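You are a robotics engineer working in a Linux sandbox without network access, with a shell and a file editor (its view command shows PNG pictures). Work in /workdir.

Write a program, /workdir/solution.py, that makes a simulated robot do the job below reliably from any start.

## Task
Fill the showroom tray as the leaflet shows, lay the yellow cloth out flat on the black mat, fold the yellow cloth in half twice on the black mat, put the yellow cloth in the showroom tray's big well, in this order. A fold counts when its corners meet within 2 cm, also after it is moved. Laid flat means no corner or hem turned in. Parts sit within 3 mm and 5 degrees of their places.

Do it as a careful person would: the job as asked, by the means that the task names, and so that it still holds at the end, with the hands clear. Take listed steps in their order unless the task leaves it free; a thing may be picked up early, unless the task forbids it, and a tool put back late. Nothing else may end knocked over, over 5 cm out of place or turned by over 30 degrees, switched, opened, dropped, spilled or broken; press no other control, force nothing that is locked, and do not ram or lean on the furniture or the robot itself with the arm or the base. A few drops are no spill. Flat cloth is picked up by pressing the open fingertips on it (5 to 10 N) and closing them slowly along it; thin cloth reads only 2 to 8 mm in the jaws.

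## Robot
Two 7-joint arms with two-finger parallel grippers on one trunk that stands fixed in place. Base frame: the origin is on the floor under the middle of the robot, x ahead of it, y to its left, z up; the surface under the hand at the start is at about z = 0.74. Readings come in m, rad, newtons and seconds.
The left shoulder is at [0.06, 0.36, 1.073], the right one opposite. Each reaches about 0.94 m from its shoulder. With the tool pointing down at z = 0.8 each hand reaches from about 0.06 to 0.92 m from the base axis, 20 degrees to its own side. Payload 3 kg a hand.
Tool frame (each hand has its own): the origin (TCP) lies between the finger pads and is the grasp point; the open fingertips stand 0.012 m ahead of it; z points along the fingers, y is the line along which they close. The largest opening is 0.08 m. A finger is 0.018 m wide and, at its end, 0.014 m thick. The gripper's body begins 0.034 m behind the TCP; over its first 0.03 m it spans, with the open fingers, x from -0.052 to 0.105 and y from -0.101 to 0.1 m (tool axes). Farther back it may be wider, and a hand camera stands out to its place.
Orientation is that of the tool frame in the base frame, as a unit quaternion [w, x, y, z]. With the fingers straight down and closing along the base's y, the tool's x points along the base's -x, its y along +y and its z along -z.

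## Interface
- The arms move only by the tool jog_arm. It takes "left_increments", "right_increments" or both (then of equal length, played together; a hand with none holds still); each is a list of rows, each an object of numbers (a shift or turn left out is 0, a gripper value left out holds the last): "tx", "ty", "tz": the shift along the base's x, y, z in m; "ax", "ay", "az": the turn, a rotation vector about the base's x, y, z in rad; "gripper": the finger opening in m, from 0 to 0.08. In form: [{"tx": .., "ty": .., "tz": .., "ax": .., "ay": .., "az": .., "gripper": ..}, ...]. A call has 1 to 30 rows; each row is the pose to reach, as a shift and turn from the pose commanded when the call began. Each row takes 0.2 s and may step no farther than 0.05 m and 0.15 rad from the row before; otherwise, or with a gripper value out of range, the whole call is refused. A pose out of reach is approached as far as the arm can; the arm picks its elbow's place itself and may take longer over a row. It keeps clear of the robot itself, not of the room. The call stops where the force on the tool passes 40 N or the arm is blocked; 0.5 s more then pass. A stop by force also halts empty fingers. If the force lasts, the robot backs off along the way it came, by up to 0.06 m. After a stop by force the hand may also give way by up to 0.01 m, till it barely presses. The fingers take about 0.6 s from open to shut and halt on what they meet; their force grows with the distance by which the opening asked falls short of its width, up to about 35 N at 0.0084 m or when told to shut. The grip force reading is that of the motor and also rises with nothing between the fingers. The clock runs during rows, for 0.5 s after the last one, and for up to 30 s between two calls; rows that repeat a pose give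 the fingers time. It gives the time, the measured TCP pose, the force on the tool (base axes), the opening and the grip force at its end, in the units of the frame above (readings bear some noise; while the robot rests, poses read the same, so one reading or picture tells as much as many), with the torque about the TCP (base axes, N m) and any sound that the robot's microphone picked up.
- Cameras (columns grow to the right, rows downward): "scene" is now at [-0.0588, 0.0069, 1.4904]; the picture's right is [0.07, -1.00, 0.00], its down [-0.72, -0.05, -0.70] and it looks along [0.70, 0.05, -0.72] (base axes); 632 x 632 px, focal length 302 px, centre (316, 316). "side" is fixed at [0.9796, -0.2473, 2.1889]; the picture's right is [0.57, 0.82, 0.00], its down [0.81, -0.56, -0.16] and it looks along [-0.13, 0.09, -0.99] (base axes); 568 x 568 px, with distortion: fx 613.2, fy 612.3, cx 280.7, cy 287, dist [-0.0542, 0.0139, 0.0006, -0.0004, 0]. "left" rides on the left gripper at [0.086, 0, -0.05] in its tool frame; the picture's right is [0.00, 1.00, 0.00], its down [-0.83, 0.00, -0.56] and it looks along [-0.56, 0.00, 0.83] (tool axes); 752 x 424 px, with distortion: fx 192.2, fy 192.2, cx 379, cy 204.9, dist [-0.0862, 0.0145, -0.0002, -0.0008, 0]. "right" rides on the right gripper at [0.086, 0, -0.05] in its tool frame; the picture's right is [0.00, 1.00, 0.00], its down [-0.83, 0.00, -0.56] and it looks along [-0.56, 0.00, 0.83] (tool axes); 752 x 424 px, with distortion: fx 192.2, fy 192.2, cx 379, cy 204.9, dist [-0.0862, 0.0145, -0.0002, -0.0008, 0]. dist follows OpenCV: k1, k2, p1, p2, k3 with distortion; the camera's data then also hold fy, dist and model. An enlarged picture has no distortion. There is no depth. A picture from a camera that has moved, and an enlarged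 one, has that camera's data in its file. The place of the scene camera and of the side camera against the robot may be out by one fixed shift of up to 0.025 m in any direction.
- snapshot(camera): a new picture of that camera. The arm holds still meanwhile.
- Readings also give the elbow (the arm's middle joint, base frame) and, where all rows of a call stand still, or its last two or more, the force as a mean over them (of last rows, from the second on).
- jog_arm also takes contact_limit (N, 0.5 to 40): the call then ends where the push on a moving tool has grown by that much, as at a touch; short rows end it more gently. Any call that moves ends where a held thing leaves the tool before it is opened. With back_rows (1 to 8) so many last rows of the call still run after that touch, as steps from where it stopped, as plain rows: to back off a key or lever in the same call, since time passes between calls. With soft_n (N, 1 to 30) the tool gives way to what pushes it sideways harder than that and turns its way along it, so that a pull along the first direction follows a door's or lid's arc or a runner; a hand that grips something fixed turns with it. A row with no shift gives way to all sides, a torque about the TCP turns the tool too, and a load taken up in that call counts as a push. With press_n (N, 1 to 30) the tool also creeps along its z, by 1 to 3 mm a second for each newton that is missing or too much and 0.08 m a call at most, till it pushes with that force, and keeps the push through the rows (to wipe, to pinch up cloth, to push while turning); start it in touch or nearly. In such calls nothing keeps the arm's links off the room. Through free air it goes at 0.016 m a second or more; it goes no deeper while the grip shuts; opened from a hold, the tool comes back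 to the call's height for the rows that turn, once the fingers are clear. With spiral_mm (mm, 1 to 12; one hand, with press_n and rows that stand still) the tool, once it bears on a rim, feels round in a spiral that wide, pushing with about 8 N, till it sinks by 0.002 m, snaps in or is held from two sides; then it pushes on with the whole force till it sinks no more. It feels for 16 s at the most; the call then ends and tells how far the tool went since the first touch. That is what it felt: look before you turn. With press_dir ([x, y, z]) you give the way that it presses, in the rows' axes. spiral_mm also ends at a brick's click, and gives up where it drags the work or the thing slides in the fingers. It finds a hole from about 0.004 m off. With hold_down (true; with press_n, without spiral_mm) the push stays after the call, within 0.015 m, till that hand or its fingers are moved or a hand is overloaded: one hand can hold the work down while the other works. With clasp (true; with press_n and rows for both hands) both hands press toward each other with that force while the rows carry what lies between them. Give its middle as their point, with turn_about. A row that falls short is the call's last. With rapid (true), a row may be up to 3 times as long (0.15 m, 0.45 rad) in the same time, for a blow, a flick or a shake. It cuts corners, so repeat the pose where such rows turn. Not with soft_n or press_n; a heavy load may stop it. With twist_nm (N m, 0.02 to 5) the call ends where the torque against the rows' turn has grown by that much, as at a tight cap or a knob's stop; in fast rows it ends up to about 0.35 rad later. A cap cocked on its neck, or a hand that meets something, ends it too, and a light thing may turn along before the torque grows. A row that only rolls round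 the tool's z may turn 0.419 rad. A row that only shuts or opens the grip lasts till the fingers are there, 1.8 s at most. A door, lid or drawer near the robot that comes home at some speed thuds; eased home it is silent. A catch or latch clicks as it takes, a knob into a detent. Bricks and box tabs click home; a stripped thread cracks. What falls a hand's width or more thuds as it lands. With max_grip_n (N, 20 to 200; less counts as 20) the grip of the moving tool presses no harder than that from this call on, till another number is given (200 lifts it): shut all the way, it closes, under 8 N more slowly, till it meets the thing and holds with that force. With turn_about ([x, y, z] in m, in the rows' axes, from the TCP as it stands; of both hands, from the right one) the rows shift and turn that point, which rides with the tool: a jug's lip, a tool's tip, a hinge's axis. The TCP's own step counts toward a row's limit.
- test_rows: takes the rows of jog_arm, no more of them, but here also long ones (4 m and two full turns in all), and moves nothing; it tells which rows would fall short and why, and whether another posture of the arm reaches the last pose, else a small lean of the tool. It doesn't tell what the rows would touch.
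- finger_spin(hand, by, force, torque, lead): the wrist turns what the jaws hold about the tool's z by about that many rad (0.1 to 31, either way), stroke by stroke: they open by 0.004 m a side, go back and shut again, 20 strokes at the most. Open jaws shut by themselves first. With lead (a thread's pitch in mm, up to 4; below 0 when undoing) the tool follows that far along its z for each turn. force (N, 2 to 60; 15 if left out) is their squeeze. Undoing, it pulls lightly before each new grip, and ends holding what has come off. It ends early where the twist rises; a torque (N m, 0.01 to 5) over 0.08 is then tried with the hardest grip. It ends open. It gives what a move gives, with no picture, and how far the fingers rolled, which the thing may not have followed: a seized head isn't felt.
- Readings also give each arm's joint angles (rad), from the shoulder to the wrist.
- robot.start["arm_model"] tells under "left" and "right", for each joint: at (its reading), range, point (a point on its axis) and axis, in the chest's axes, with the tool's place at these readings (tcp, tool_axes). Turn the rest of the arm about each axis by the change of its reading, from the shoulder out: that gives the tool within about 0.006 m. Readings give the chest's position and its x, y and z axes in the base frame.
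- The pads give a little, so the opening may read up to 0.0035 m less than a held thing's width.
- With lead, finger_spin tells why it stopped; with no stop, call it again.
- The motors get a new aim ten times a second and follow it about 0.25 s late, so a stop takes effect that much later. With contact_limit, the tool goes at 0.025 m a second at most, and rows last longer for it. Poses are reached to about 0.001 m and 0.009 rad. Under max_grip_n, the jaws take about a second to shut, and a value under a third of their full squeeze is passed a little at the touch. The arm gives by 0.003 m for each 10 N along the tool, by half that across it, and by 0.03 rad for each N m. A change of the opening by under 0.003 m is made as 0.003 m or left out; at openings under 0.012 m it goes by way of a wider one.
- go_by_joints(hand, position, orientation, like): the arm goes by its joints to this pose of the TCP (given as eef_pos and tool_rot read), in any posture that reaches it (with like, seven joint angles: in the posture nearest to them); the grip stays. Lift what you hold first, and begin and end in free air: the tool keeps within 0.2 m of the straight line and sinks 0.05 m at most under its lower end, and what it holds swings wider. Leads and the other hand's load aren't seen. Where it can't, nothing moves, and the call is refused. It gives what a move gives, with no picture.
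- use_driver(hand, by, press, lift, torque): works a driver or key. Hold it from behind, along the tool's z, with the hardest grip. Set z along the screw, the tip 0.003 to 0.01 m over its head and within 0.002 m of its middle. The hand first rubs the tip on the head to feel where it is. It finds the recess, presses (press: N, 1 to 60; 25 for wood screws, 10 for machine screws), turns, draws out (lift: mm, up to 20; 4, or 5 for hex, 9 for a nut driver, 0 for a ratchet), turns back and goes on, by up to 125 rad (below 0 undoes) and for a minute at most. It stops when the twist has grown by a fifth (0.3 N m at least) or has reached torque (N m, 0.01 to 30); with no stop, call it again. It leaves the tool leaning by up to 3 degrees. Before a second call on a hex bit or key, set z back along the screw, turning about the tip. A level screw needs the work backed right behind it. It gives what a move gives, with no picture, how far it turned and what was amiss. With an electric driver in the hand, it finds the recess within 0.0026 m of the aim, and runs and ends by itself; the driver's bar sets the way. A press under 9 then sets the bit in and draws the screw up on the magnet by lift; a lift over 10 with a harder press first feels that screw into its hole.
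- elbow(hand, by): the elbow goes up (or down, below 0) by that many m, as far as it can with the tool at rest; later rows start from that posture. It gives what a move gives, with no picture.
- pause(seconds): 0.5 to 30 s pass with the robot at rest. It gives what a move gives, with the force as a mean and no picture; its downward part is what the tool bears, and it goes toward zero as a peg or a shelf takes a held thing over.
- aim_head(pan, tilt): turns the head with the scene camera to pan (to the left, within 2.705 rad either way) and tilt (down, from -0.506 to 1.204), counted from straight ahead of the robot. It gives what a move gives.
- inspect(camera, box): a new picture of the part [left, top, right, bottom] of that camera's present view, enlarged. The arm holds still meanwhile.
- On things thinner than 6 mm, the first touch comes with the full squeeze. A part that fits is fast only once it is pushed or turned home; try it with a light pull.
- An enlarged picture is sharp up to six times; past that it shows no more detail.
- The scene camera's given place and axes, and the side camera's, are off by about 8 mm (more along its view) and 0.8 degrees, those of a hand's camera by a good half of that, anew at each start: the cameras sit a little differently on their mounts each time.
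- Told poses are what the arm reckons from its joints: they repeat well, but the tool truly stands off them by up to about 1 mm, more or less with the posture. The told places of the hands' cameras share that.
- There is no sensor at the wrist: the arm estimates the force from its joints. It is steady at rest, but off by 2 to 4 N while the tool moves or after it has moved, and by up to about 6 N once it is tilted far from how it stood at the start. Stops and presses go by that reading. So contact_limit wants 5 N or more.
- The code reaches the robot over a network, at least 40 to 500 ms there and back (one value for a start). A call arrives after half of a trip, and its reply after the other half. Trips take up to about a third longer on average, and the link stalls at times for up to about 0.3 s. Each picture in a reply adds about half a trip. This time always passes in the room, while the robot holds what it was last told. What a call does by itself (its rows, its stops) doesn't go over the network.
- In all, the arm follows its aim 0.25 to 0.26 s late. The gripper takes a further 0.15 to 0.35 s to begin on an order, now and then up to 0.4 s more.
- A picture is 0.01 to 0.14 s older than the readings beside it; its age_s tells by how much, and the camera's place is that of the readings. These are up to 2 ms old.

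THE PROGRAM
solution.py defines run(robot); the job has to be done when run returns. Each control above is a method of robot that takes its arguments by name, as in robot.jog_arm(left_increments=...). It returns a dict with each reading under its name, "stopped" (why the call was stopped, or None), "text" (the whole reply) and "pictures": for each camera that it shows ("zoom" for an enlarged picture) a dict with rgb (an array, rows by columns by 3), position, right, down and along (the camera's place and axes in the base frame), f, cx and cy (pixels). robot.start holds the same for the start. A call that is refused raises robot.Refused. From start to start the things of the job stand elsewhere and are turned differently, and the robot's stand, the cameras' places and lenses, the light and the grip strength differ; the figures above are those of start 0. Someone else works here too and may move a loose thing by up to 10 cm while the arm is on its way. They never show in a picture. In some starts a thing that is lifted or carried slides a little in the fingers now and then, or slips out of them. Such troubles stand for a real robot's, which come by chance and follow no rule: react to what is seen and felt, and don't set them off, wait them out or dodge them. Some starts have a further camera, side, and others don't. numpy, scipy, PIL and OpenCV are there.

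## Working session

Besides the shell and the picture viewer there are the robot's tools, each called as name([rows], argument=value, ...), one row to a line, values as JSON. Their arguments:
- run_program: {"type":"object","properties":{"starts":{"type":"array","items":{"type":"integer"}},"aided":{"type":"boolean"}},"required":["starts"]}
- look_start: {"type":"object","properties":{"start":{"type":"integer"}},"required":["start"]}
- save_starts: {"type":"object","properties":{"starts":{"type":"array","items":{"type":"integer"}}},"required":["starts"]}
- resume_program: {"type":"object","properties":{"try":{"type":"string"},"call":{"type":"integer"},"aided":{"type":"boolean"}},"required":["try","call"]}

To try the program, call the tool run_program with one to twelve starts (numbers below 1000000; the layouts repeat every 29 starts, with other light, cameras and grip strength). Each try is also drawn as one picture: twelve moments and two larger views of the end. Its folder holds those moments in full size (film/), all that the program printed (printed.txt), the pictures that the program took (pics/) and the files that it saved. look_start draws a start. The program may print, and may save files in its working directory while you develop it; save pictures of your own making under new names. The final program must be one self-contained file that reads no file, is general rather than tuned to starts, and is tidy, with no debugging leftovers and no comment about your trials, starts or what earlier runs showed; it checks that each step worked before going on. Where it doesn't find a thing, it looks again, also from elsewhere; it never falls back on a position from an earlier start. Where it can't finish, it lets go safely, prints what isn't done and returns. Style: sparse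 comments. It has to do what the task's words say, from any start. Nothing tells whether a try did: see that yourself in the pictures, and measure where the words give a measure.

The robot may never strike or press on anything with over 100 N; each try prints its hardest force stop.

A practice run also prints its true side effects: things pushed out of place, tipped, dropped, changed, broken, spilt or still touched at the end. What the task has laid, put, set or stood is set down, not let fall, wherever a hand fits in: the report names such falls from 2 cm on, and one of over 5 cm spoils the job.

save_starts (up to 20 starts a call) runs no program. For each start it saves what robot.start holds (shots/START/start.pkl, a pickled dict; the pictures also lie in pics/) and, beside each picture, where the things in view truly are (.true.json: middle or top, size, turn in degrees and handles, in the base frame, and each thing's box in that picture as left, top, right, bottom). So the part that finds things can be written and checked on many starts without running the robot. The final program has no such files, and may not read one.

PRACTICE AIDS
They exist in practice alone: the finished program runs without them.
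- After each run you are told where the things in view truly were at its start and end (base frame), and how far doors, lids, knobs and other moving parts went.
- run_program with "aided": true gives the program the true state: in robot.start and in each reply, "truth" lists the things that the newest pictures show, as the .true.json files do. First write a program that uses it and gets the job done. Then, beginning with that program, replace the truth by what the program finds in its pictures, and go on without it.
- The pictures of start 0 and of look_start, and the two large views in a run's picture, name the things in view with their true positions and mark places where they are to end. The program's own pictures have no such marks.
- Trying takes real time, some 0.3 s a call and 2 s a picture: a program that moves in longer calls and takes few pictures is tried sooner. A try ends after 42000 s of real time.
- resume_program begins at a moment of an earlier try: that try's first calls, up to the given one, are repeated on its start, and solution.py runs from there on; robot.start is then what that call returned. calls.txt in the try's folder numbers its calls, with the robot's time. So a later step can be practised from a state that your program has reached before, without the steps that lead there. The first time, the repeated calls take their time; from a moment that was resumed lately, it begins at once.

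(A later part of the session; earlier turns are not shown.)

run_program(starts=[165,166,167,168,169,170,171,172], aided=true)

```text
start 165: the program ran to its end; ended at 1465 s after 682 calls; force stops 0; side effects: none; picture: runs/097_start165/film.png
truly, at the start (base frame, m): small cleaner bottle middle [0.598, 0.01, 0.78], turned -155.0 degrees; round watch charger middle [0.768, 0.085, 0.746], turned -138.0 degrees; green watch head middle [0.703, -0.141, 0.745], turned -83.0 degrees; green strap pack middle [0.654, 0.029, 0.772], turned -132.0 degrees; round watch charger middle [0.858, -0.157, 0.746], turned -86.0 degrees; purple watch head middle [0.834, -0.031, 0.745], turned 91.0 degrees; purple strap pack middle [0.711, 0.017, 0.772], turned -56.0 degrees; round watch charger middle [0.768, -0.138, 0.746], turned -101.0 degrees; orange watch head middle [0.544, -0.14, 0.745], turned 128.0 degrees; orange strap pack middle [0.638, -0.068, 0.772], turned -26.0 degrees; round watch charger middle [0.718, -0.067, 0.746], turned 160.0 degrees; red watch head middle [0.635, -0.155, 0.745], turned -91.0 degrees; red strap pack middle [0.551, -0.065, 0.772], turned 56.0 degrees; yellow cloth middle [0.68, 0.281, 0.759], its own corners [[0.649, 0.38, 0.743], [0.652, 0.3, 0.745], [0.694, 0.147, 0.743], [0.603, 0.269, 0.747]], 27% lying open; black mat top [0.73, 0.29, 0.742], turned -90.0 degrees; showroom tray's big well top [0.638, -0.285, 0.748], turned -90.0 degrees
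truly, at the end (base frame, m): small cleaner bottle middle [0.847, -0.425, 0.788], turned -156.0 degrees; round watch charger middle [0.848, -0.375, 0.754], turned 147.0 degrees; green watch head middle [0.771, -0.232, 0.753], turned -90.0 degrees; green strap pack middle [0.574, -0.42, 0.78], turned -90.0 degrees; round watch charger middle [0.848, -0.324, 0.754], turned -101.0 degrees; purple watch head middle [0.77, -0.294, 0.753], turned -90.0 degrees; purple strap pack middle [0.618, -0.421, 0.78], turned -90.0 degrees; round watch charger middle [0.848, -0.225, 0.754], turned -101.0 degrees; orange watch head middle [0.77, -0.356, 0.753], turned -90.0 degrees; orange strap pack middle [0.662, -0.421, 0.78], turned 90.0 degrees; round watch charger middle [0.848, -0.275, 0.754], turned -20.0 degrees; red watch head middle [0.771, -0.419, 0.753], turned -90.0 degrees; red strap pack middle [0.706, -0.42, 0.78], turned 91.0 degrees; yellow cloth middle [0.648, -0.289, 0.757], its own corners [[0.7, -0.208, 0.749], [0.696, -0.23, 0.758], [0.694, -0.225, 0.755], [0.701, -0.228, 0.751]], 24% lying open; black mat top [0.73, 0.29, 0.742], turned -90.0 degrees; showroom tray's big well top [0.638, -0.285, 0.748], turned -90.0 degrees
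done

start 166: the program ran to its end; ended at 1317 s after 622 calls; force stops 0; side effects: none; picture: runs/097_start166/film.png
truly, at the start (base frame, m): small cleaner bottle middle [0.742, -0.017, 0.78], turned 33.0 degrees; round watch charger middle [0.571, -0.168, 0.746], turned -113.0 degrees; green watch head middle [0.761, -0.086, 0.745], turned -78.0 degrees; green strap pack middle [0.816, -0.079, 0.772], turned -71.0 degrees; round watch charger middle [0.767, 0.041, 0.746], turned -17.0 degrees; purple watch head middle [0.664, -0.057, 0.745], turned 109.0 degrees; purple strap pack middle [0.62, 0.008, 0.772], turned -17.0 degrees; round watch charger middle [0.636, -0.16, 0.746], turned -120.0 degrees; orange watch head middle [0.827, -0.192, 0.745], turned -23.0 degrees; orange strap pack middle [0.907, -0.106, 0.772], turned 129.0 degrees; round watch charger middle [0.865, -0.001, 0.746], turned -57.0 degrees; red watch head middle [0.598, -0.077, 0.745], turned 132.0 degrees; red strap pack middle [0.542, 0.002, 0.772], turned -85.0 degrees; yellow cloth middle [0.678, 0.229, 0.76], its own corners [[0.709, 0.329, 0.743], [0.675, 0.242, 0.743], [0.61, 0.116, 0.743], [0.606, 0.24, 0.743]], 23% lying open; black mat top [0.73, 0.24, 0.742], turned -90.0 degrees; showroom tray's big well top [0.638, -0.335, 0.748], turned -90.0 degrees
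truly, at the end (base frame, m): small cleaner bottle middle [0.848, -0.474, 0.788], turned 33.0 degrees; round watch charger middle [0.848, -0.325, 0.754], turned -93.0 degrees; green watch head middle [0.771, -0.282, 0.753], turned -90.0 degrees; green strap pack middle [0.574, -0.471, 0.78], turned -90.0 degrees; round watch charger middle [0.848, -0.374, 0.754], turned -47.0 degrees; purple watch head middle [0.77, -0.344, 0.753], turned -90.0 degrees; purple strap pack middle [0.618, -0.471, 0.78], turned -90.0 degrees; round watch charger middle [0.848, -0.275, 0.754], turned -120.0 degrees; orange watch head middle [0.77, -0.407, 0.753], turned -89.0 degrees; orange strap pack middle [0.662, -0.47, 0.78], turned 90.0 degrees; round watch charger middle [0.848, -0.425, 0.754], turned -118.0 degrees; red watch head middle [0.77, -0.467, 0.753], turned -90.0 degrees; red strap pack middle [0.706, -0.471, 0.78], turned -90.0 degrees; yellow cloth middle [0.648, -0.335, 0.753], its own corners [[0.701, -0.256, 0.749], [0.682, -0.279, 0.758], [0.689, -0.264, 0.753], [0.696, -0.265, 0.756]], 26% lying open; black mat top [0.73, 0.24, 0.742], turned -90.0 degrees; showroom tray's big well top [0.638, -0.335, 0.748], turned -90.0 degrees
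done

start 167: the program ran to its end; ended at 1019 s after 514 calls; force stops 0; side effects: none; picture: runs/097_start167/film.png
truly, at the start (base frame, m): small cleaner bottle middle [0.666, 0.041, 0.78], turned -139.0 degrees; round watch charger middle [0.658, -0.027, 0.746], turned -67.0 degrees; green watch head middle [0.725, -0.191, 0.745], turned -82.0 degrees; green strap pack middle [0.531, 0.086, 0.773], turned 43.0 degrees; round watch charger middle [0.655, -0.112, 0.746], turned 177.0 degrees; purple watch head middle [0.84, -0.003, 0.745], turned -85.0 degrees; purple strap pack middle [0.74, -0.036, 0.772], turned 12.0 degrees; round watch charger middle [0.771, 0.038, 0.746], turned 48.0 degrees; orange watch head middle [0.607, -0.168, 0.745], turned 177.0 degrees; orange strap pack middle [0.562, -0.091, 0.772], turned 5.0 degrees; round watch charger middle [0.803, -0.153, 0.746], turned 164.0 degrees; red watch head middle [0.79, -0.093, 0.745], turned 156.0 degrees; red strap pack middle [0.548, -0.003, 0.772], turned 29.0 degrees; yellow cloth middle [0.697, 0.241, 0.76], its own corners [[0.687, 0.341, 0.743], [0.678, 0.256, 0.745], [0.68, 0.109, 0.743], [0.628, 0.239, 0.744]], 26% lying open; black mat top [0.73, 0.24, 0.742], turned -90.0 degrees; showroom tray's big well top [0.638, -0.335, 0.748], turned -90.0 degrees
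truly, at the end (base frame, m): small cleaner bottle middle [0.848, -0.475, 0.788], turned -139.0 degrees; round watch charger middle [0.847, -0.424, 0.754], turned 68.0 degrees; green watch head middle [0.77, -0.282, 0.753], turned -90.0 degrees; green strap pack middle [0.574, -0.469, 0.78], turned 90.0 degrees; round watch charger middle [0.848, -0.326, 0.754], turned 147.0 degrees; purple watch head middle [0.769, -0.344, 0.753], turned -90.0 degrees; purple strap pack middle [0.617, -0.47, 0.78], turned -90.0 degrees; round watch charger middle [0.848, -0.375, 0.754], turned 3.0 degrees; orange watch head middle [0.77, -0.407, 0.753], turned -90.0 degrees; orange strap pack middle [0.661, -0.47, 0.78], turned 90.0 degrees; round watch charger middle [0.848, -0.275, 0.754], turned 164.0 degrees; red watch head middle [0.769, -0.469, 0.753], turned -90.0 degrees; red strap pack middle [0.705, -0.47, 0.78], turned 90.0 degrees; yellow cloth middle [0.646, -0.342, 0.754], its own corners [[0.709, -0.27, 0.75], [0.695, -0.275, 0.753], [0.696, -0.281, 0.759], [0.713, -0.279, 0.749]], 26% lying open; black mat top [0.73, 0.24, 0.742], turned -90.0 degrees; showroom tray's big well top [0.638, -0.335, 0.748], turned -90.0 degrees
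done

start 168: the program ran to its end; ended at 1027 s after 518 calls; force stops 0; side effects: none; picture: runs/097_start168/film.png
truly, at the start (base frame, m): small cleaner bottle middle [0.686, 0.108, 0.78], turned -72.0 degrees; round watch charger middle [0.819, 0.111, 0.746], turned -140.0 degrees; green watch head middle [0.72, -0.054, 0.745], turned -83.0 degrees; green strap pack middle [0.791, -0.029, 0.772], turned -110.0 degrees; round watch charger middle [0.589, -0.007, 0.746], turned -142.0 degrees; purple watch head middle [0.548, 0.068, 0.745], turned 46.0 degrees; purple strap pack middle [0.792, -0.101, 0.772], turned 18.0 degrees; round watch charger middle [0.548, 0.131, 0.746], turned -107.0 degrees; orange watch head middle [0.571, -0.089, 0.745], turned -85.0 degrees; orange strap pack middle [0.619, 0.083, 0.772], turned -1.0 degrees; round watch charger middle [0.748, 0.125, 0.746], turned 36.0 degrees; red watch head middle [0.648, -0.025, 0.745], turned 5.0 degrees; red strap pack middle [0.722, 0.029, 0.772], turned 134.0 degrees; yellow cloth middle [0.789, 0.355, 0.759], its own corners [[0.801, 0.447, 0.743], [0.78, 0.359, 0.743], [0.737, 0.233, 0.743], [0.715, 0.386, 0.748]], 29% lying open; black mat top [0.73, 0.34, 0.742], turned -90.0 degrees; showroom tray's big well top [0.638, -0.235, 0.748], turned -90.0 degrees
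truly, at the end (base frame, m): small cleaner bottle middle [0.848, -0.376, 0.788], turned -72.0 degrees; round watch charger middle [0.849, -0.275, 0.754], turned 176.0 degrees; green watch head middle [0.771, -0.182, 0.753], turned -90.0 degrees; green strap pack middle [0.574, -0.37, 0.78], turned -90.0 degrees; round watch charger middle [0.849, -0.225, 0.754], turned 157.0 degrees; purple watch head middle [0.771, -0.244, 0.753], turned -90.0 degrees; purple strap pack middle [0.619, -0.37, 0.78], turned -90.0 degrees; round watch charger middle [0.848, -0.174, 0.754], turned -59.0 degrees; orange watch head middle [0.77, -0.306, 0.753], turned -90.0 degrees; orange strap pack middle [0.662, -0.37, 0.78], turned -90.0 degrees; round watch charger middle [0.848, -0.325, 0.754], turned -30.0 degrees; red watch head middle [0.771, -0.368, 0.753], turned -90.0 degrees; red strap pack middle [0.706, -0.37, 0.78], turned 90.0 degrees; yellow cloth middle [0.649, -0.236, 0.755], its own corners [[0.703, -0.156, 0.749], [0.689, -0.166, 0.754], [0.69, -0.169, 0.757], [0.707, -0.166, 0.749]], 26% lying open; black mat top [0.73, 0.34, 0.742], turned -90.0 degrees; showroom tray's big well top [0.638, -0.235, 0.748], turned -90.0 degrees
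done

start 169: the program ran to its end; ended at 1023 s after 507 calls; force stops 0; side effects: none; picture: runs/097_start169/film.png
truly, at the start (base frame, m): small cleaner bottle middle [0.65, -0.111, 0.78], turned 95.0 degrees; round watch charger middle [0.565, -0.222, 0.746], turned -15.0 degrees; green watch head middle [0.702, -0.288, 0.745], turned -81.0 degrees; green strap pack middle [0.747, -0.106, 0.772], turned -67.0 degrees; round watch charger middle [0.633, -0.275, 0.746], turned 111.0 degrees; purple watch head middle [0.849, -0.292, 0.745], turned -18.0 degrees; purple strap pack middle [0.891, -0.178, 0.772], turned -47.0 degrees; round watch charger middle [0.663, -0.19, 0.746], turned -28.0 degrees; orange watch head middle [0.56, -0.282, 0.745], turned -69.0 degrees; orange strap pack middle [0.767, -0.277, 0.772], turned 92.0 degrees; round watch charger middle [0.827, -0.146, 0.746], turned 34.0 degrees; red watch head middle [0.597, -0.058, 0.747], turned 113.0 degrees; red strap pack middle [0.593, -0.115, 0.772], turned 167.0 degrees; yellow cloth middle [0.781, 0.123, 0.76], its own corners [[0.769, 0.218, 0.743], [0.765, 0.137, 0.743], [0.765, 0.001, 0.743], [0.709, 0.136, 0.746]], 28% lying open; black mat top [0.73, 0.14, 0.742], turned -90.0 degrees; showroom tray's big well top [0.638, -0.435, 0.748], turned -90.0 degrees
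truly, at the end (base frame, m): small cleaner bottle middle [0.848, -0.575, 0.788], turned 95.0 degrees; round watch charger middle [0.848, -0.424, 0.754], turned 31.0 degrees; green watch head middle [0.771, -0.382, 0.753], turned -90.0 degrees; green strap pack middle [0.574, -0.57, 0.78], turned -90.0 degrees; round watch charger middle [0.849, -0.375, 0.754], turned 111.0 degrees; purple watch head middle [0.771, -0.443, 0.753], turned -90.0 degrees; purple strap pack middle [0.617, -0.57, 0.78], turned -90.0 degrees; round watch charger middle [0.848, -0.525, 0.754], turned 22.0 degrees; orange watch head middle [0.77, -0.506, 0.753], turned -90.0 degrees; orange strap pack middle [0.662, -0.57, 0.78], turned 90.0 degrees; round watch charger middle [0.848, -0.475, 0.754], turned 18.0 degrees; red watch head middle [0.77, -0.567, 0.753], turned -90.0 degrees; red strap pack middle [0.706, -0.57, 0.78], turned 90.0 degrees; yellow cloth middle [0.646, -0.441, 0.754], its own corners [[0.7, -0.368, 0.75], [0.699, -0.37, 0.753], [0.696, -0.374, 0.753], [0.696, -0.378, 0.754]], 26% lying open; black mat top [0.73, 0.14, 0.742], turned -90.0 degrees; showroom tray's big well top [0.638, -0.435, 0.748], turned -90.0 degrees
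done

start 170: the program ran to its end; ended at 899 s after 472 calls; force stops 0; side effects: none; picture: runs/097_start170/film.png
truly, at the start (base frame, m): small cleaner bottle middle [0.7, -0.139, 0.78], turned -57.0 degrees; round watch charger middle [0.719, -0.221, 0.746], turned -172.0 degrees; green watch head middle [0.711, -0.277, 0.745], turned -95.0 degrees; green strap pack middle [0.725, -0.078, 0.772], turned 103.0 degrees; round watch charger middle [0.537, -0.004, 0.748], turned 60.0 degrees; purple watch head middle [0.797, -0.142, 0.745], turned 11.0 degrees; purple strap pack middle [0.798, -0.236, 0.772], turned -89.0 degrees; round watch charger middle [0.656, -0.08, 0.746], turned -99.0 degrees; orange watch head middle [0.641, -0.168, 0.745], turned 11.0 degrees; orange strap pack middle [0.593, -0.121, 0.772], turned -97.0 degrees; round watch charger middle [0.864, -0.276, 0.746], turned -86.0 degrees; red watch head middle [0.534, -0.091, 0.745], turned 121.0 degrees; red strap pack middle [0.627, -0.306, 0.772], turned 40.0 degrees; yellow cloth middle [0.773, 0.19, 0.761], its own corners [[0.734, 0.28, 0.743], [0.747, 0.196, 0.743], [0.785, 0.069, 0.743], [0.702, 0.177, 0.755]], 26% lying open; black mat top [0.73, 0.14, 0.742], turned -90.0 degrees; showroom tray's big well top [0.638, -0.435, 0.748], turned -90.0 degrees
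truly, at the end (base frame, m): small cleaner bottle middle [0.847, -0.574, 0.788], turned -57.0 degrees; round watch charger middle [0.848, -0.475, 0.754], turned -37.0 degrees; green watch head middle [0.77, -0.383, 0.753], turned -90.0 degrees; green strap pack middle [0.574, -0.571, 0.78], turned 90.0 degrees; round watch charger middle [0.848, -0.375, 0.754], turned 60.0 degrees; purple watch head middle [0.77, -0.444, 0.753], turned -90.0 degrees; purple strap pack middle [0.618, -0.571, 0.78], turned -90.0 degrees; round watch charger middle [0.848, -0.526, 0.754], turned -144.0 degrees; orange watch head middle [0.77, -0.507, 0.753], turned -90.0 degrees; orange strap pack middle [0.662, -0.571, 0.78], turned -91.0 degrees; round watch charger middle [0.848, -0.426, 0.754], turned -131.0 degrees; red watch head middle [0.77, -0.569, 0.753], turned -89.0 degrees; red strap pack middle [0.706, -0.57, 0.78], turned 90.0 degrees; yellow cloth middle [0.644, -0.435, 0.752], its own corners [[0.708, -0.368, 0.749], [0.709, -0.369, 0.749], [0.697, -0.368, 0.756], [0.684, -0.381, 0.76]], 26% lying open; black mat top [0.73, 0.14, 0.742], turned -90.0 degrees; showroom tray's big well top [0.638, -0.435, 0.748], turned -90.0 degrees
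done

start 171: the program ran to its end; ended at 1151 s after 507 calls; force stops 0; side effects: none; picture: runs/097_start171/film.png
truly, at the start (base frame, m): small cleaner bottle middle [0.701, -0.055, 0.78], turned -106.0 degrees; round watch charger middle [0.576, -0.064, 0.746], turned -27.0 degrees; green watch head middle [0.777, -0.202, 0.745], turned -88.0 degrees; green strap pack middle [0.755, -0.131, 0.772], turned -57.0 degrees; round watch charger middle [0.569, 0.005, 0.746], turned 102.0 degrees; purple watch head middle [0.867, -0.16, 0.745], turned -2.0 degrees; purple strap pack middle [0.899, -0.082, 0.772], turned 169.0 degrees; round watch charger middle [0.708, 0.016, 0.746], turned -165.0 degrees; orange watch head middle [0.562, -0.191, 0.745], turned -78.0 degrees; orange strap pack middle [0.636, -0.083, 0.772], turned 155.0 degrees; round watch charger middle [0.757, -0.045, 0.746], turned -7.0 degrees; red watch head middle [0.684, -0.18, 0.745], turned -173.0 degrees; red strap pack middle [0.649, 0.01, 0.772], turned -20.0 degrees; yellow cloth middle [0.659, 0.226, 0.76], its own corners [[0.687, 0.312, 0.743], [0.657, 0.231, 0.743], [0.578, 0.117, 0.743], [0.585, 0.206, 0.771]], 22% lying open; black mat top [0.73, 0.24, 0.742], turned -90.0 degrees; showroom tray's big well top [0.638, -0.335, 0.748], turned -90.0 degrees
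truly, at the end (base frame, m): small cleaner bottle middle [0.847, -0.475, 0.788], turned -106.0 degrees; round watch charger middle [0.848, -0.326, 0.754], turned -57.0 degrees; green watch head middle [0.771, -0.282, 0.753], turned -90.0 degrees; green strap pack middle [0.574, -0.47, 0.78], turned -91.0 degrees; round watch charger middle [0.848, -0.276, 0.754], turned 102.0 degrees; purple watch head middle [0.77, -0.344, 0.753], turned -90.0 degrees; purple strap pack middle [0.619, -0.47, 0.78], turned -90.0 degrees; round watch charger middle [0.847, -0.375, 0.754], turned -165.0 degrees; orange watch head middle [0.771, -0.406, 0.753], turned -89.0 degrees; orange strap pack middle [0.662, -0.47, 0.78], turned 89.0 degrees; round watch charger middle [0.847, -0.425, 0.754], turned -8.0 degrees; red watch head middle [0.769, -0.468, 0.753], turned -90.0 degrees; red strap pack middle [0.706, -0.47, 0.78], turned -90.0 degrees; yellow cloth middle [0.641, -0.335, 0.752], its own corners [[0.708, -0.271, 0.749], [0.709, -0.274, 0.749], [0.699, -0.277, 0.754], [0.698, -0.281, 0.755]], 26% lying open; black mat top [0.73, 0.24, 0.742], turned -90.0 degrees; showroom tray's big well top [0.638, -0.335, 0.748], turned -90.0 degrees
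done

start 172: the program ran to its end; ended at 1636 s after 792 calls; force stops 0; side effects: none; picture: runs/097_start172/film.png
truly, at the start (base frame, m): small cleaner bottle middle [0.622, -0.062, 0.78], turned -131.0 degrees; round watch charger middle [0.571, -0.149, 0.746], turned -74.0 degrees; green watch head middle [0.717, -0.229, 0.745], turned -80.0 degrees; green strap pack middle [0.635, -0.139, 0.772], turned -131.0 degrees; round watch charger middle [0.556, -0.245, 0.746], turned 37.0 degrees; purple watch head middle [0.776, -0.231, 0.745], turned -90.0 degrees; purple strap pack middle [0.701, -0.113, 0.772], turned 24.0 degrees; round watch charger middle [0.545, -0.06, 0.746], turned -168.0 degrees; orange watch head middle [0.74, -0.039, 0.745], turned -77.0 degrees; orange strap pack middle [0.834, -0.064, 0.772], turned -169.0 degrees; round watch charger middle [0.845, -0.24, 0.746], turned -46.0 degrees; red watch head middle [0.759, -0.12, 0.745], turned 16.0 degrees; red strap pack middle [0.855, -0.145, 0.772], turned -58.0 degrees; yellow cloth middle [0.756, 0.193, 0.759], its own corners [[0.755, 0.293, 0.743], [0.739, 0.207, 0.744], [0.722, 0.073, 0.743], [0.679, 0.226, 0.748]], 29% lying open; black mat top [0.73, 0.19, 0.742], turned -90.0 degrees; showroom tray's big well top [0.638, -0.385, 0.748], turned -90.0 degrees
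truly, at the end (base frame, m): small cleaner bottle middle [0.848, -0.526, 0.788], turned -131.0 degrees; round watch charger middle [0.848, -0.425, 0.754], turned -120.0 degrees; green watch head middle [0.77, -0.332, 0.753], turned -90.0 degrees; green strap pack middle [0.574, -0.521, 0.78], turned -90.0 degrees; round watch charger middle [0.848, -0.376, 0.754], turned 37.0 degrees; purple watch head middle [0.77, -0.394, 0.753], turned -91.0 degrees; purple strap pack middle [0.618, -0.519, 0.78], turned 90.0 degrees; round watch charger middle [0.848, -0.326, 0.754], turned -169.0 degrees; orange watch head middle [0.77, -0.456, 0.753], turned -89.0 degrees; orange strap pack middle [0.662, -0.52, 0.78], turned 90.0 degrees; round watch charger middle [0.848, -0.475, 0.754], turned -136.0 degrees; red watch head middle [0.77, -0.519, 0.753], turned -90.0 degrees; red strap pack middle [0.706, -0.52, 0.78], turned -90.0 degrees; yellow cloth middle [0.643, -0.387, 0.756], its own corners [[0.703, -0.348, 0.767], [0.706, -0.326, 0.752], [0.7, -0.322, 0.752], [0.705, -0.333, 0.752]], 24% lying open; black mat top [0.73, 0.19, 0.742], turned -90.0 degrees; showroom tray's big well top [0.638, -0.385, 0.748], turned -90.0 degrees
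done
```

```bash
cd /workdir && python3 dev/s.py 097 2>&1 | cut -c1-220
```

```text
== 097_start165 19 moves 612 TRAY FILLED
29% move 29% 50% 42% fetch 25% 38% 38% fetch 47% 71% 79% move 102% smooth move 101% smooth 96% 80% move 104% Fonce@1216 Fagain [1348: 663,218 gap 10] shove [1379: 565,241 gap 16] shove <[1389.8] left hand out of reach, a
== 097_start166 17 moves 507 TRAY FILLED
26% 79% 80% move 103% Fonce@639 Fagain [786: 663,167 gap 22] shove [807: 557,192 gap 22] move 27% 51% 62% 72% 80% move 104% Fonce@1077 Fagain [1216: 652,161 gap 11] shove [1236: 567,183 gap 14] shove <[1247.3] left hand 
== 097_start167 14 moves 443 TRAY FILLED
29% 59% 64% 95% 79% move 103% 93% 81% move 105% Fonce@789 Fagain [918: 663,169 gap 14] shove [937: 565,190 gap 15] shove <[948.1] left hand out of reach, approached as far as the arm can: row 10 (row 10: joint 6 at its e
== 097_start168 18 moves 537 TRAY FILLED
34% move 35% 65% 81% 78% move 103% Fonce@765 move 103% Fonce@789 Fagain [912: 662,273 gap 14] shove <[938.3] left hand out of reach, approached as far as the arm can: row 7 (row 7: joint 4, 7 at its end (1 is at> [938: 5
== 097_start169 18 moves 548 TRAY FILLED
31% 61% 79% move 102% smooth 92% 81% move 104% Fonce@804 Fagain [936: 651,100 gap 6] shove [955: 559,118 gap 8] stow [1020: 642,-441 gap 11]
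== 097_start170 16 moves 486 TRAY FILLED
30% move 55% 56% move 70% 79% move 104% move 105% Fonce@691 Fagain [816: 660,99 gap 13] shove [836: 560,124 gap 17] stow [897: 641,-435 gap 30]
== 097_start171 17 moves 605 TRAY FILLED
25% 86% 72% move 103% smooth 93% 82% move 106% move 106% Fonce@916 Fagain [1056: 656,159 gap 8] shove [1081: 562,176 gap 11] stow [1148: 638,-339 gap 15]
== 097_start172 15 moves 430 TRAY FILLED
33% 46% 79% move 103% Fonce@574 Fagain [692: 666,119 gap 22] shove [713: 558,141 gap 28] move 28% fetch 45% 82% 79% move 104% move 104% Fonce@910 Fagain [1030: 661,120 gap 8] shove [1050: 566,139 gap 10] shove [1066: 550
```

```bash
cd /workdir && cat src/e_cloth.py | sed -n 1,330p
```

```text
# ---------------------------------------------------------------- seeing the cloth

SIDE, CELL, FRINGE = 0.27, 0.001, 0.002
AHEAD, LEFT = np.eye(2)
Tip = collections.namedtuple('Tip', 'pos inward merit index')


class Outline:
    """The rim of the yellow area that a view shows at this height, anticlockwise in steps of a millimetre.

    Its corners are the outermost points near right, far right, far left and near left.
    """

    def __init__(self, view, z, middle):
        grid = mesh(middle - 0.33, middle + 0.33, CELL)
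        pixels = view.project(np.dstack([grid, np.full(grid.shape[:2], z)]))
        shown = view.sees(pixels, 1) & (sample(hand_mask(view), pixels) == 0)
        mask = ((sample(tint(view, 'yellow'), pixels) > 0.5) & shown).astype(np.uint8)
        mask = cv2.morphologyEx(mask, cv2.MORPH_CLOSE, np.ones((3, 3), np.uint8))
        rims = cv2.findContours(mask, cv2.RETR_EXTERNAL, cv2.CHAIN_APPROX_NONE)[0]
        rim = max(rims, key=cv2.contourArea, default=np.zeros((1, 1, 2), np.int32))
        self.z, self.area = z, cv2.contourArea(rim) * CELL ** 2
        self.found = self.area > 0.004
        if not self.found:
            return
        self.middle = grid[cv2.drawContours(0 * mask, [rim], 0, 1, cv2.FILLED) > 0].mean(0)
        self.whole = ndimage.binary_erosion(shown, iterations=3)[rim[:, 0, 1], rim[:, 0, 0]].mean() > 0.98
        loop = grid[rim[:, 0, 1], rim[:, 0, 0]][np.arange(-1, len(rim))]
        run = np.r_[0, np.cumsum(np.linalg.norm(np.diff(ndimage.gaussian_filter1d(loop, 1, axis=0), axis=0), axis=1))]
        self.points = np.stack([np.interp(np.arange(0, run[-1], CELL), run, loop[:, k]) for k in range(2)], -1)
        self.tips = [self.tip(view, k) for k in self.bends()]
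        axis = along(wrap(math.radians(cv2.minAreaRect((self.points / CELL).astype(np.float32))[2]), QUARTER))
        self.corners = np.array([self.points[np.argmax(self.points @ (ahead * axis + left * perp(axis)))]
                                 for ahead, left in ((-1, -1), (1, -1), (1, 1), (-1, 1))])
        hems = np.roll(self.corners, -1, axis=0) - self.corners
        depth = np.min([(self.points - a) @ perp(unit(hem)) for a, hem in zip(self.corners, hems)], axis=0)
        self.sides, self.dent, self.bulge = np.linalg.norm(hems, axis=1), depth.max(), -depth.min()
        self.diagonals = np.linalg.norm(self.corners[:2] - self.corners[2:], axis=1)
        self.across = unit(hems[1] - hems[3])
        self.ahead = -perp(self.across)

    def stretch(self, first, last):
        return self.points[np.arange(first, last + 1) % len(self.points)]

    def bends(self):
        back, ahead = (np.roll(self.points, n, axis=0) - self.points for n in (14, -14))
        turn = np.arctan2(ahead[:, 0] * back[:, 1] - ahead[:, 1] * back[:, 0], -(ahead * back).sum(1))
        return np.flatnonzero((turn > 0.5) & (turn == ndimage.maximum_filter1d(turn, 25, mode='wrap')))

    def tip(self, view, k):
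        """A bend of the rim, with a merit that tells how much it looks like one of the cloth's own corners."""
        sides, rough = [], 0.0
        for points in (self.stretch(k + 3, k + 28), self.stretch(k - 28, k - 3)):
            _, spread, axes = np.linalg.svd(points - points.mean(0))
            sides.append(axes[0] * np.sign(axes[0] @ (points.mean(0) - self.points[k])))
            rough += spread[1] / 5
        blunt = math.acos(np.clip(sides[0] @ sides[1], -1, 1)) - QUARTER
        patch = self.points[k] + lattice(*[np.linspace(0.006, 0.036, 11)] * 2) @ np.array(sides)
        light = sample(cv2.blur(view.rgb[..., 0], (3, 3)), view.project(np.c_[patch, np.full(len(patch), self.z)]))
        shade = light.std() / max(light.mean(), 1)
        merit = math.exp(-(blunt / (0.5 if blunt > 0 else 1.0)) ** 2 - (rough / 0.004) ** 2 - (shade / 0.12) ** 2)
        return Tip(self.points[k], unit(sides[0] + sides[1]), merit, k)

    def edge_point(self, direction, start=None):
        """Where a line from the middle leaves the cloth in this direction."""
        offsets = self.points - (self.middle if start is None else start)
        return self.points[np.argmax(offsets @ direction - 30 * np.abs(offsets @ perp(direction)))] - FRINGE * direction

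    def foothold(self, direction):
        """A spot far out in this direction, and an opening, at which both fingertips stand well on the cloth."""
        rim = self.points.astype(np.float32)
        for opening, ahead in itertools.product((0.07, 0.04, 0.01), np.arange(0.2, -0.01, -0.005)):
            spot, aside = self.middle + ahead * direction, (opening / 2 + 0.007) * perp(direction)
            if all(cv2.pointPolygonTest(rim, tuple(map(float, tip)), True) > 0.02 for tip in (spot - aside, spot + aside)):
                break
        return spot, opening


def front_edge(view, mat, table):
    """How far ahead the table begins: at the first big change of colour on this side of the mat."""
    grid = mesh(mat.pos[:2] - [MAT.half[0] + 0.15, 0.15], mat.pos[:2] + [-MAT.half[0] - 0.012, 0.15], 0.002)[::-1]
    pixels = view.project(np.dstack([grid, np.full(grid.shape[:2], table)]))
    colours = sample(view.rgb, pixels).astype(float)
    clear = view.sees(pixels, 1) & (sample(hand_mask(view), pixels) == 0) & (sample(tint(view, 'yellow'), pixels) < 0.1)
    clear &= clear[:5].all(0)
    change = np.linalg.norm(colours - np.median(colours[:5], axis=0), axis=-1)
    steps = np.flatnonzero((((change > 35) & clear).sum(1) > 0.6 * clear.sum(1)) & (clear.sum(1) > 15))
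    return [grid[step, 0, 0] for step in steps[:1]]


# ---------------------------------------------------------------- handling the cloth

SPLAY = 0.28  # by which hands that work side by side lean apart
LEVEL = np.array([0, -1.5, 0])  # the tilt that points the fingers ahead
CLAMP = np.array([-QUARTER, -SPLAY, 0])  # the right hand's angles before that tilt
WAY_IN = (0.035, 0.07, 0.16, 0), (0.045, 0.07, 0.14, 0.5), (0.045, 0.06, 0.11, 1), (0.045, 0.015, 0.001, 1), (0, 0, 0.001, 1)
PACKET_OVER = 0.042  # how far the packet's corners hang over the table's edge to be clamped


class Hands:
    """Moves with cloth in the fingers. A grip is the fingertips' offset from the held middle, and the hand's angles."""

    def __init__(self, room):
        self.room, self.rig = room, room.rig
        self.surface, self.push = room.mat.pos[2], 0
        self.bench = np.array([room.mat.pos[0] - 0.05, max(0.03, room.tray.pos[1] + 0.27)])

    def toe(self, arm, spot, yaw, pitches):
        """The pose with the fingertips' lowest edge on this spot, at the first of these pitches in reach."""
        for pitch in pitches:
            toe = tool_rot([yaw, pitch, 0]) @ [-0.009 * np.sign(pitch), 0, TIP]
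            pose = arm.unwrap(np.r_[at(spot, self.surface + 0.001) - toe, yaw, pitch, 0])
            if min(arm.slack([pose, raised(pose, 0.05)])) > 0.008:
                return pose
        return None

    def held(self, grips, middle, rise, tilt=0 * UP):
        """Poses for these grips; a hand leans toward its shoulder as far as it must to get there."""
        poses = {}
        for arm, (offset, angles) in grips.items():
            point, axis = at(middle + offset, self.surface + rise), at(perp(along(arm.azimuth(middle + offset))), 0)
            for lean in np.arange(0, 0.31 + min(3 * rise, 0.4), 0.05):
                rot = rot_vec(-lean * axis) @ rot_vec(tilt) @ tool_rot(angles)
                poses[arm] = np.r_[point - TIP * rot[:, 2], tool_angles(rot, angles[0])]
                if arm.slack(poses[arm]) > 0.015:
                    break
        return poses

    def fits(self, poses):
        return all(pose is not None and arm.slack(pose) > 0.005 and
                   min(self.room.gaps(arm, raised(pose, 0.004), 0.04, self.room.parts).values()) > 0
                   for arm, pose in poses.items())

    def grips(self, arms):
        """The held middle and the grips, as the hands stand."""
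        tips = {arm: (arm.pos + TIP * arm.rot[:, 2])[:2] for arm in arms}
        middle = np.mean(list(tips.values()), axis=0)
        return middle, {arm: (tips[arm] - middle, arm.angles.copy()) for arm in arms}

    @staticmethod
    def turned(grips, by):
        return {arm: (rot_z(by)[:2, :2] @ offset, angles + [by, 0, 0]) for arm, (offset, angles) in grips.items()}

    def rise(self, arms, by=0.1):
        return self.rig.go({arm: [raised(arm.pose, min(by, 0.02)), raised(arm.pose, by)] for arm in arms}, speed=0.1)

    def withdraw(self):
        """Bring both hands up and well apart."""
        rig = self.rig
        low = [arm for arm in rig.arms if arm.pos[2] < self.surface + 0.1]
        if low:
            self.rise(low)
        line = (rig.left.pos - rig.right.pos)[:2]
        if line[1] < 0.3:
            rig.go({arm: [moved(arm.pose, arm.side * (0.02 * unit(line) + aside * LEFT), aside / 5) for aside in (0, 0.12)]
                    for arm in rig.arms})

    def approach(self, poses, opening):
        """Bring the open hands over these poses; tell whether they got there."""
        room, rig = self.room, self.rig
        self.withdraw()
        for arm in rig.arms:
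            if arm not in poses:
                room.park(arm)
        for arm, pose in poses.items():
            if not room.travel(arm, moved(pose, arm.side * 0.12 * LEFT * (len(poses) - 1), 0.13), opening):
                return False
        return rig.go({arm: [raised(pose, 0.06)] for arm, pose in poses.items()}, opening=opening)

    def land(self, poses, force):
        """Press the fingertips down with this force, over and above what the arms read in free air."""
        if not self.rig.go({arm: [raised(pose, 0.006)] for arm, pose in poses.items()}, speed=0.07):
            return False
        self.push = force + float(np.clip(max(arm.read('ft_force')[2] for arm in poses), 0, 5))
        for _ in range(3):
            self.press(poses, [next(iter(poses)).opening] * 5)
            note('landed', self.push, poses)
            if min(arm.read('ft_force')[2] for arm in poses) > self.push - 2.5:
                break
        return not self.rig.last['stopped']

    def jaws(self, arms, openings, **options):
        for arm in arms:
            arm.opening = float(openings[-1])
        return self.rig.jog({arm: [{'gripper': float(w)} for w in openings] for arm in arms}, max_grip_n=200, **options)

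    def press(self, arms, openings):
        return self.jaws(arms, openings, press_n=self.push, press_dir=[0, 0, -1])

    def rub(self, arm, *shifts):
        """Move the landed fingertips slowly along, pressing."""
        return arm.go(*[moved(arm.pose, shift) for shift in shifts], speed=0.025, press_n=self.push, press_dir=[0, 0, -1])

    def shut(self, arms):
        """Close the landed fingers slowly, and lift them clear."""
        if self.press(arms, np.r_[np.arange(next(iter(arms)).opening, 0, -0.005)[1:], 0, 0, 0])['stopped']:
            self.press(arms, [0] * 4)
        self.rise(arms, 0.012)
        note('pinched', *[arm.width for arm in arms])

    def pinch(self, poses, toward=None):
        """Gather the top layer between the fingertips; a hand that misses tries again, a little toward that point."""
        empty, opening = poses, 0.04
        if not self.approach(poses, opening):
            return False
        for force in (5.5, 7.5, 9):
            if not self.land(empty, force):
                break
            self.shut(empty)
            empty = {arm: pose if toward is None else moved(pose, 0.012 * unit(toward - pose[:2]))
                     for arm, pose in empty.items() if not self.holds(arm)}
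            if not empty:
                return True
            for arm in empty:
                arm.grip(opening)
        self.let_go(poses)
        return False

    @staticmethod
    def holds(arm):
        return 0.0008 < arm.width < 0.02

    def let_go(self, arms):
        self.jaws(arms, np.maximum((0.012, 0.02, 0.025, 0.025, 0.025), max(arm.opening for arm in arms)))
        self.rise(arms, 0.05)
        self.rig.go({arm: [raised(arm.pose, 0.05)] for arm in arms}, speed=0.05, opening=0.08)

    def carry(self, grips, *place, **options):
        """Take the held cloth to this middle, rise and tilt; if that fails, put it down."""
        poses = self.held(grips, *place)
        for _ in range(3):
            self.rig.go({arm: [pose] for arm, pose in poses.items()}, **options)
            if not all(map(self.holds, grips)):
                break
            if 'contact_limit' in options or all(norm(arm.pos - pose[:3]) < 0.015 for arm, pose in poses.items()):
                return True
            if not any(arm.lost for arm in grips):
                break
        note('carry failed', self.rig.last['stopped'], *[arm.width for arm in grips])
        self.put_down(list(grips))
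        return False

    def put_down(self, arms):
        """Feel the way down to the free part of the table with whatever is still held, and let go."""
        if any(map(self.holds, arms)):
            middle = self.grips(arms)[0]
            shift, drop = np.maximum(self.bench - middle, (-1, 0)), self.surface + 0.05 - min(arm.pos[2] for arm in arms)
            lift = (0.25 + drop) * (self.room.off_tray(middle) < 0.05)
            for step in (at(0 * shift, lift), at(shift + 0.04 * AHEAD, 0), at(-0.12 * AHEAD, drop - lift)):
                self.rig.go({arm: [arm.pose + np.r_[step, 0, 0, 0]] for arm in arms}, speed=0.05, contact_limit=12)
        self.let_go(arms)

    def lay(self, grips, end, way, length, tilt):
        """Lay the hanging cloth out behind the hands, which go that way to the end."""
        tilt = tilt * at(perp(way), 0)
        return self.carry(grips, end - (length + 0.04) * way, length + 0.01, tilt, speed=0.15) and \
            self.carry(grips, end - 0.04 * way, 0.022, tilt / 2, speed=0.11) and self.carry(grips, end, 0.009, speed=0.06)

    def follow(self, grips, origin, way, *path):
        """Carry the cloth through these steps: distance that way from the origin, rise, and tilt of the hands."""
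        return all(self.carry(grips, origin + ahead * way, rise, tilt * at(perp(way), 0), speed=0.08) for ahead, rise, tilt in path)

    def clamp(self, spot):
        """Take all layers that overhang the table's edge here between the level fingers of the right hand."""
        arm = self.rig.right
        way_in = [self.held({arm: (-np.array(short), CLAMP)}, spot, rise, tilt * LEVEL)[arm] for *short, rise, tilt in WAY_IN]
        if arm.go(*way_in[:-1], speed=0.12, opening=0.08) and arm.go(way_in[-1], speed=0.04, contact_limit=12):
            note('open', self)
            self.jaws([arm], np.r_[np.arange(0.07, 0, -0.005), 0, 0, 0])
            note('open', self)
            if self.holds(arm):
                return True
        arm.grip(0.08)
        arm.go(*[pose for pose in way_in[-2::-1] if pose[2] > arm.pos[2] - 0.02], speed=0.12)
        return False

    def hoist(self, arms, rise, aside=0.0):
        """Lift the clamped cloth, and turn the right hand's fingers down on the way; tell the held middle and the grips."""
        (middle, grips), right = self.grips(arms), self.rig.right
        for ahead, up, tilt in ((0.01, 0.05, 1), (0.06, 0.12, 0.5), (0.1, rise, 0)):
            grips[right] = grips[right][0], tool_angles(rot_vec(tilt * LEVEL) @ tool_rot(CLAMP), CLAMP[0])
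            if not self.carry(grips, middle + [ahead, aside * (1 - tilt) ** 3], up, speed=0.07):
                return middle, None
        return middle, grips

    def unclamp(self, arms, way):
        """Let go so that the clamped flap falls that way, and pat it down."""
        right = self.rig.right
        flap = moved(right.pose, 0.018 * way, -0.004)
        self.jaws(arms, (0.012, 0.02, 0.03, 0.03, 0.03))
        note('open', self)
        self.rig.go({arm: [moved(arm.pose, ahead * way * (arm is right), up) for ahead, up in ((0.015, 0.01), (0.035, 0.05))]
                     for arm in arms}, speed=0.04)
        note('open', self)
        self.rig.go({arm: [raised(flap, 0.054) if arm is right else moved(arm.pose, 0.04 * LEFT)] for arm in arms}, speed=0.04, opening=0)
        self.land({right: flap}, 4)
        note('open', self)
        self.rig.go({right: [raised(flap, 0.05)]}, speed=0.05)
        self.jaws(arms, [0.08])

    def slide(self, spot, opening, shift):
        """Draw the cloth along under the open fingertips."""
        for pitch, arm, turn in itertools.product((0, 0.15, 0.3, 0.45, 0.6), self.rig.arms, (0, math.pi)):
            start, end = (self.toe(arm, p, heading(shift) + turn, [pitch]) for p in (spot, spot + shift + 0.008 * unit(shift)))
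            if self.fits({arm: start}) and self.fits({arm: end}) and abs(start[3] - end[3]) < 1:
                if not (self.approach({arm: start}, opening) and self.land({arm: start}, 4.5)):
                    return False
                self.rub(arm, shift + 0.008 * unit(shift), shift)
                return self.rise([arm], 0.06)
        return False


class Folder(Hands):
    def __init__(self, room):
        super().__init__(room)
        self.where, self.home = room.mat.pos[:2], room.mat.pos[:2] - [0.03, 0.033]
        self.rucks, self.missed, self.areas = [], [], []
        self.folds = self.moves = 0
        self.over_edge = self.laid = self.folded = False
        self.chance = np.random.default_rng(0)

    # -- looking

    def view_of(self, spot):
        """A picture from straight above, clear of the fingers."""
        room, rig = self.room, self.rig
        arm = rig.left if spot[1] > room.tray.pos[1] + 0.2 else rig.right
        self.withdraw()
```

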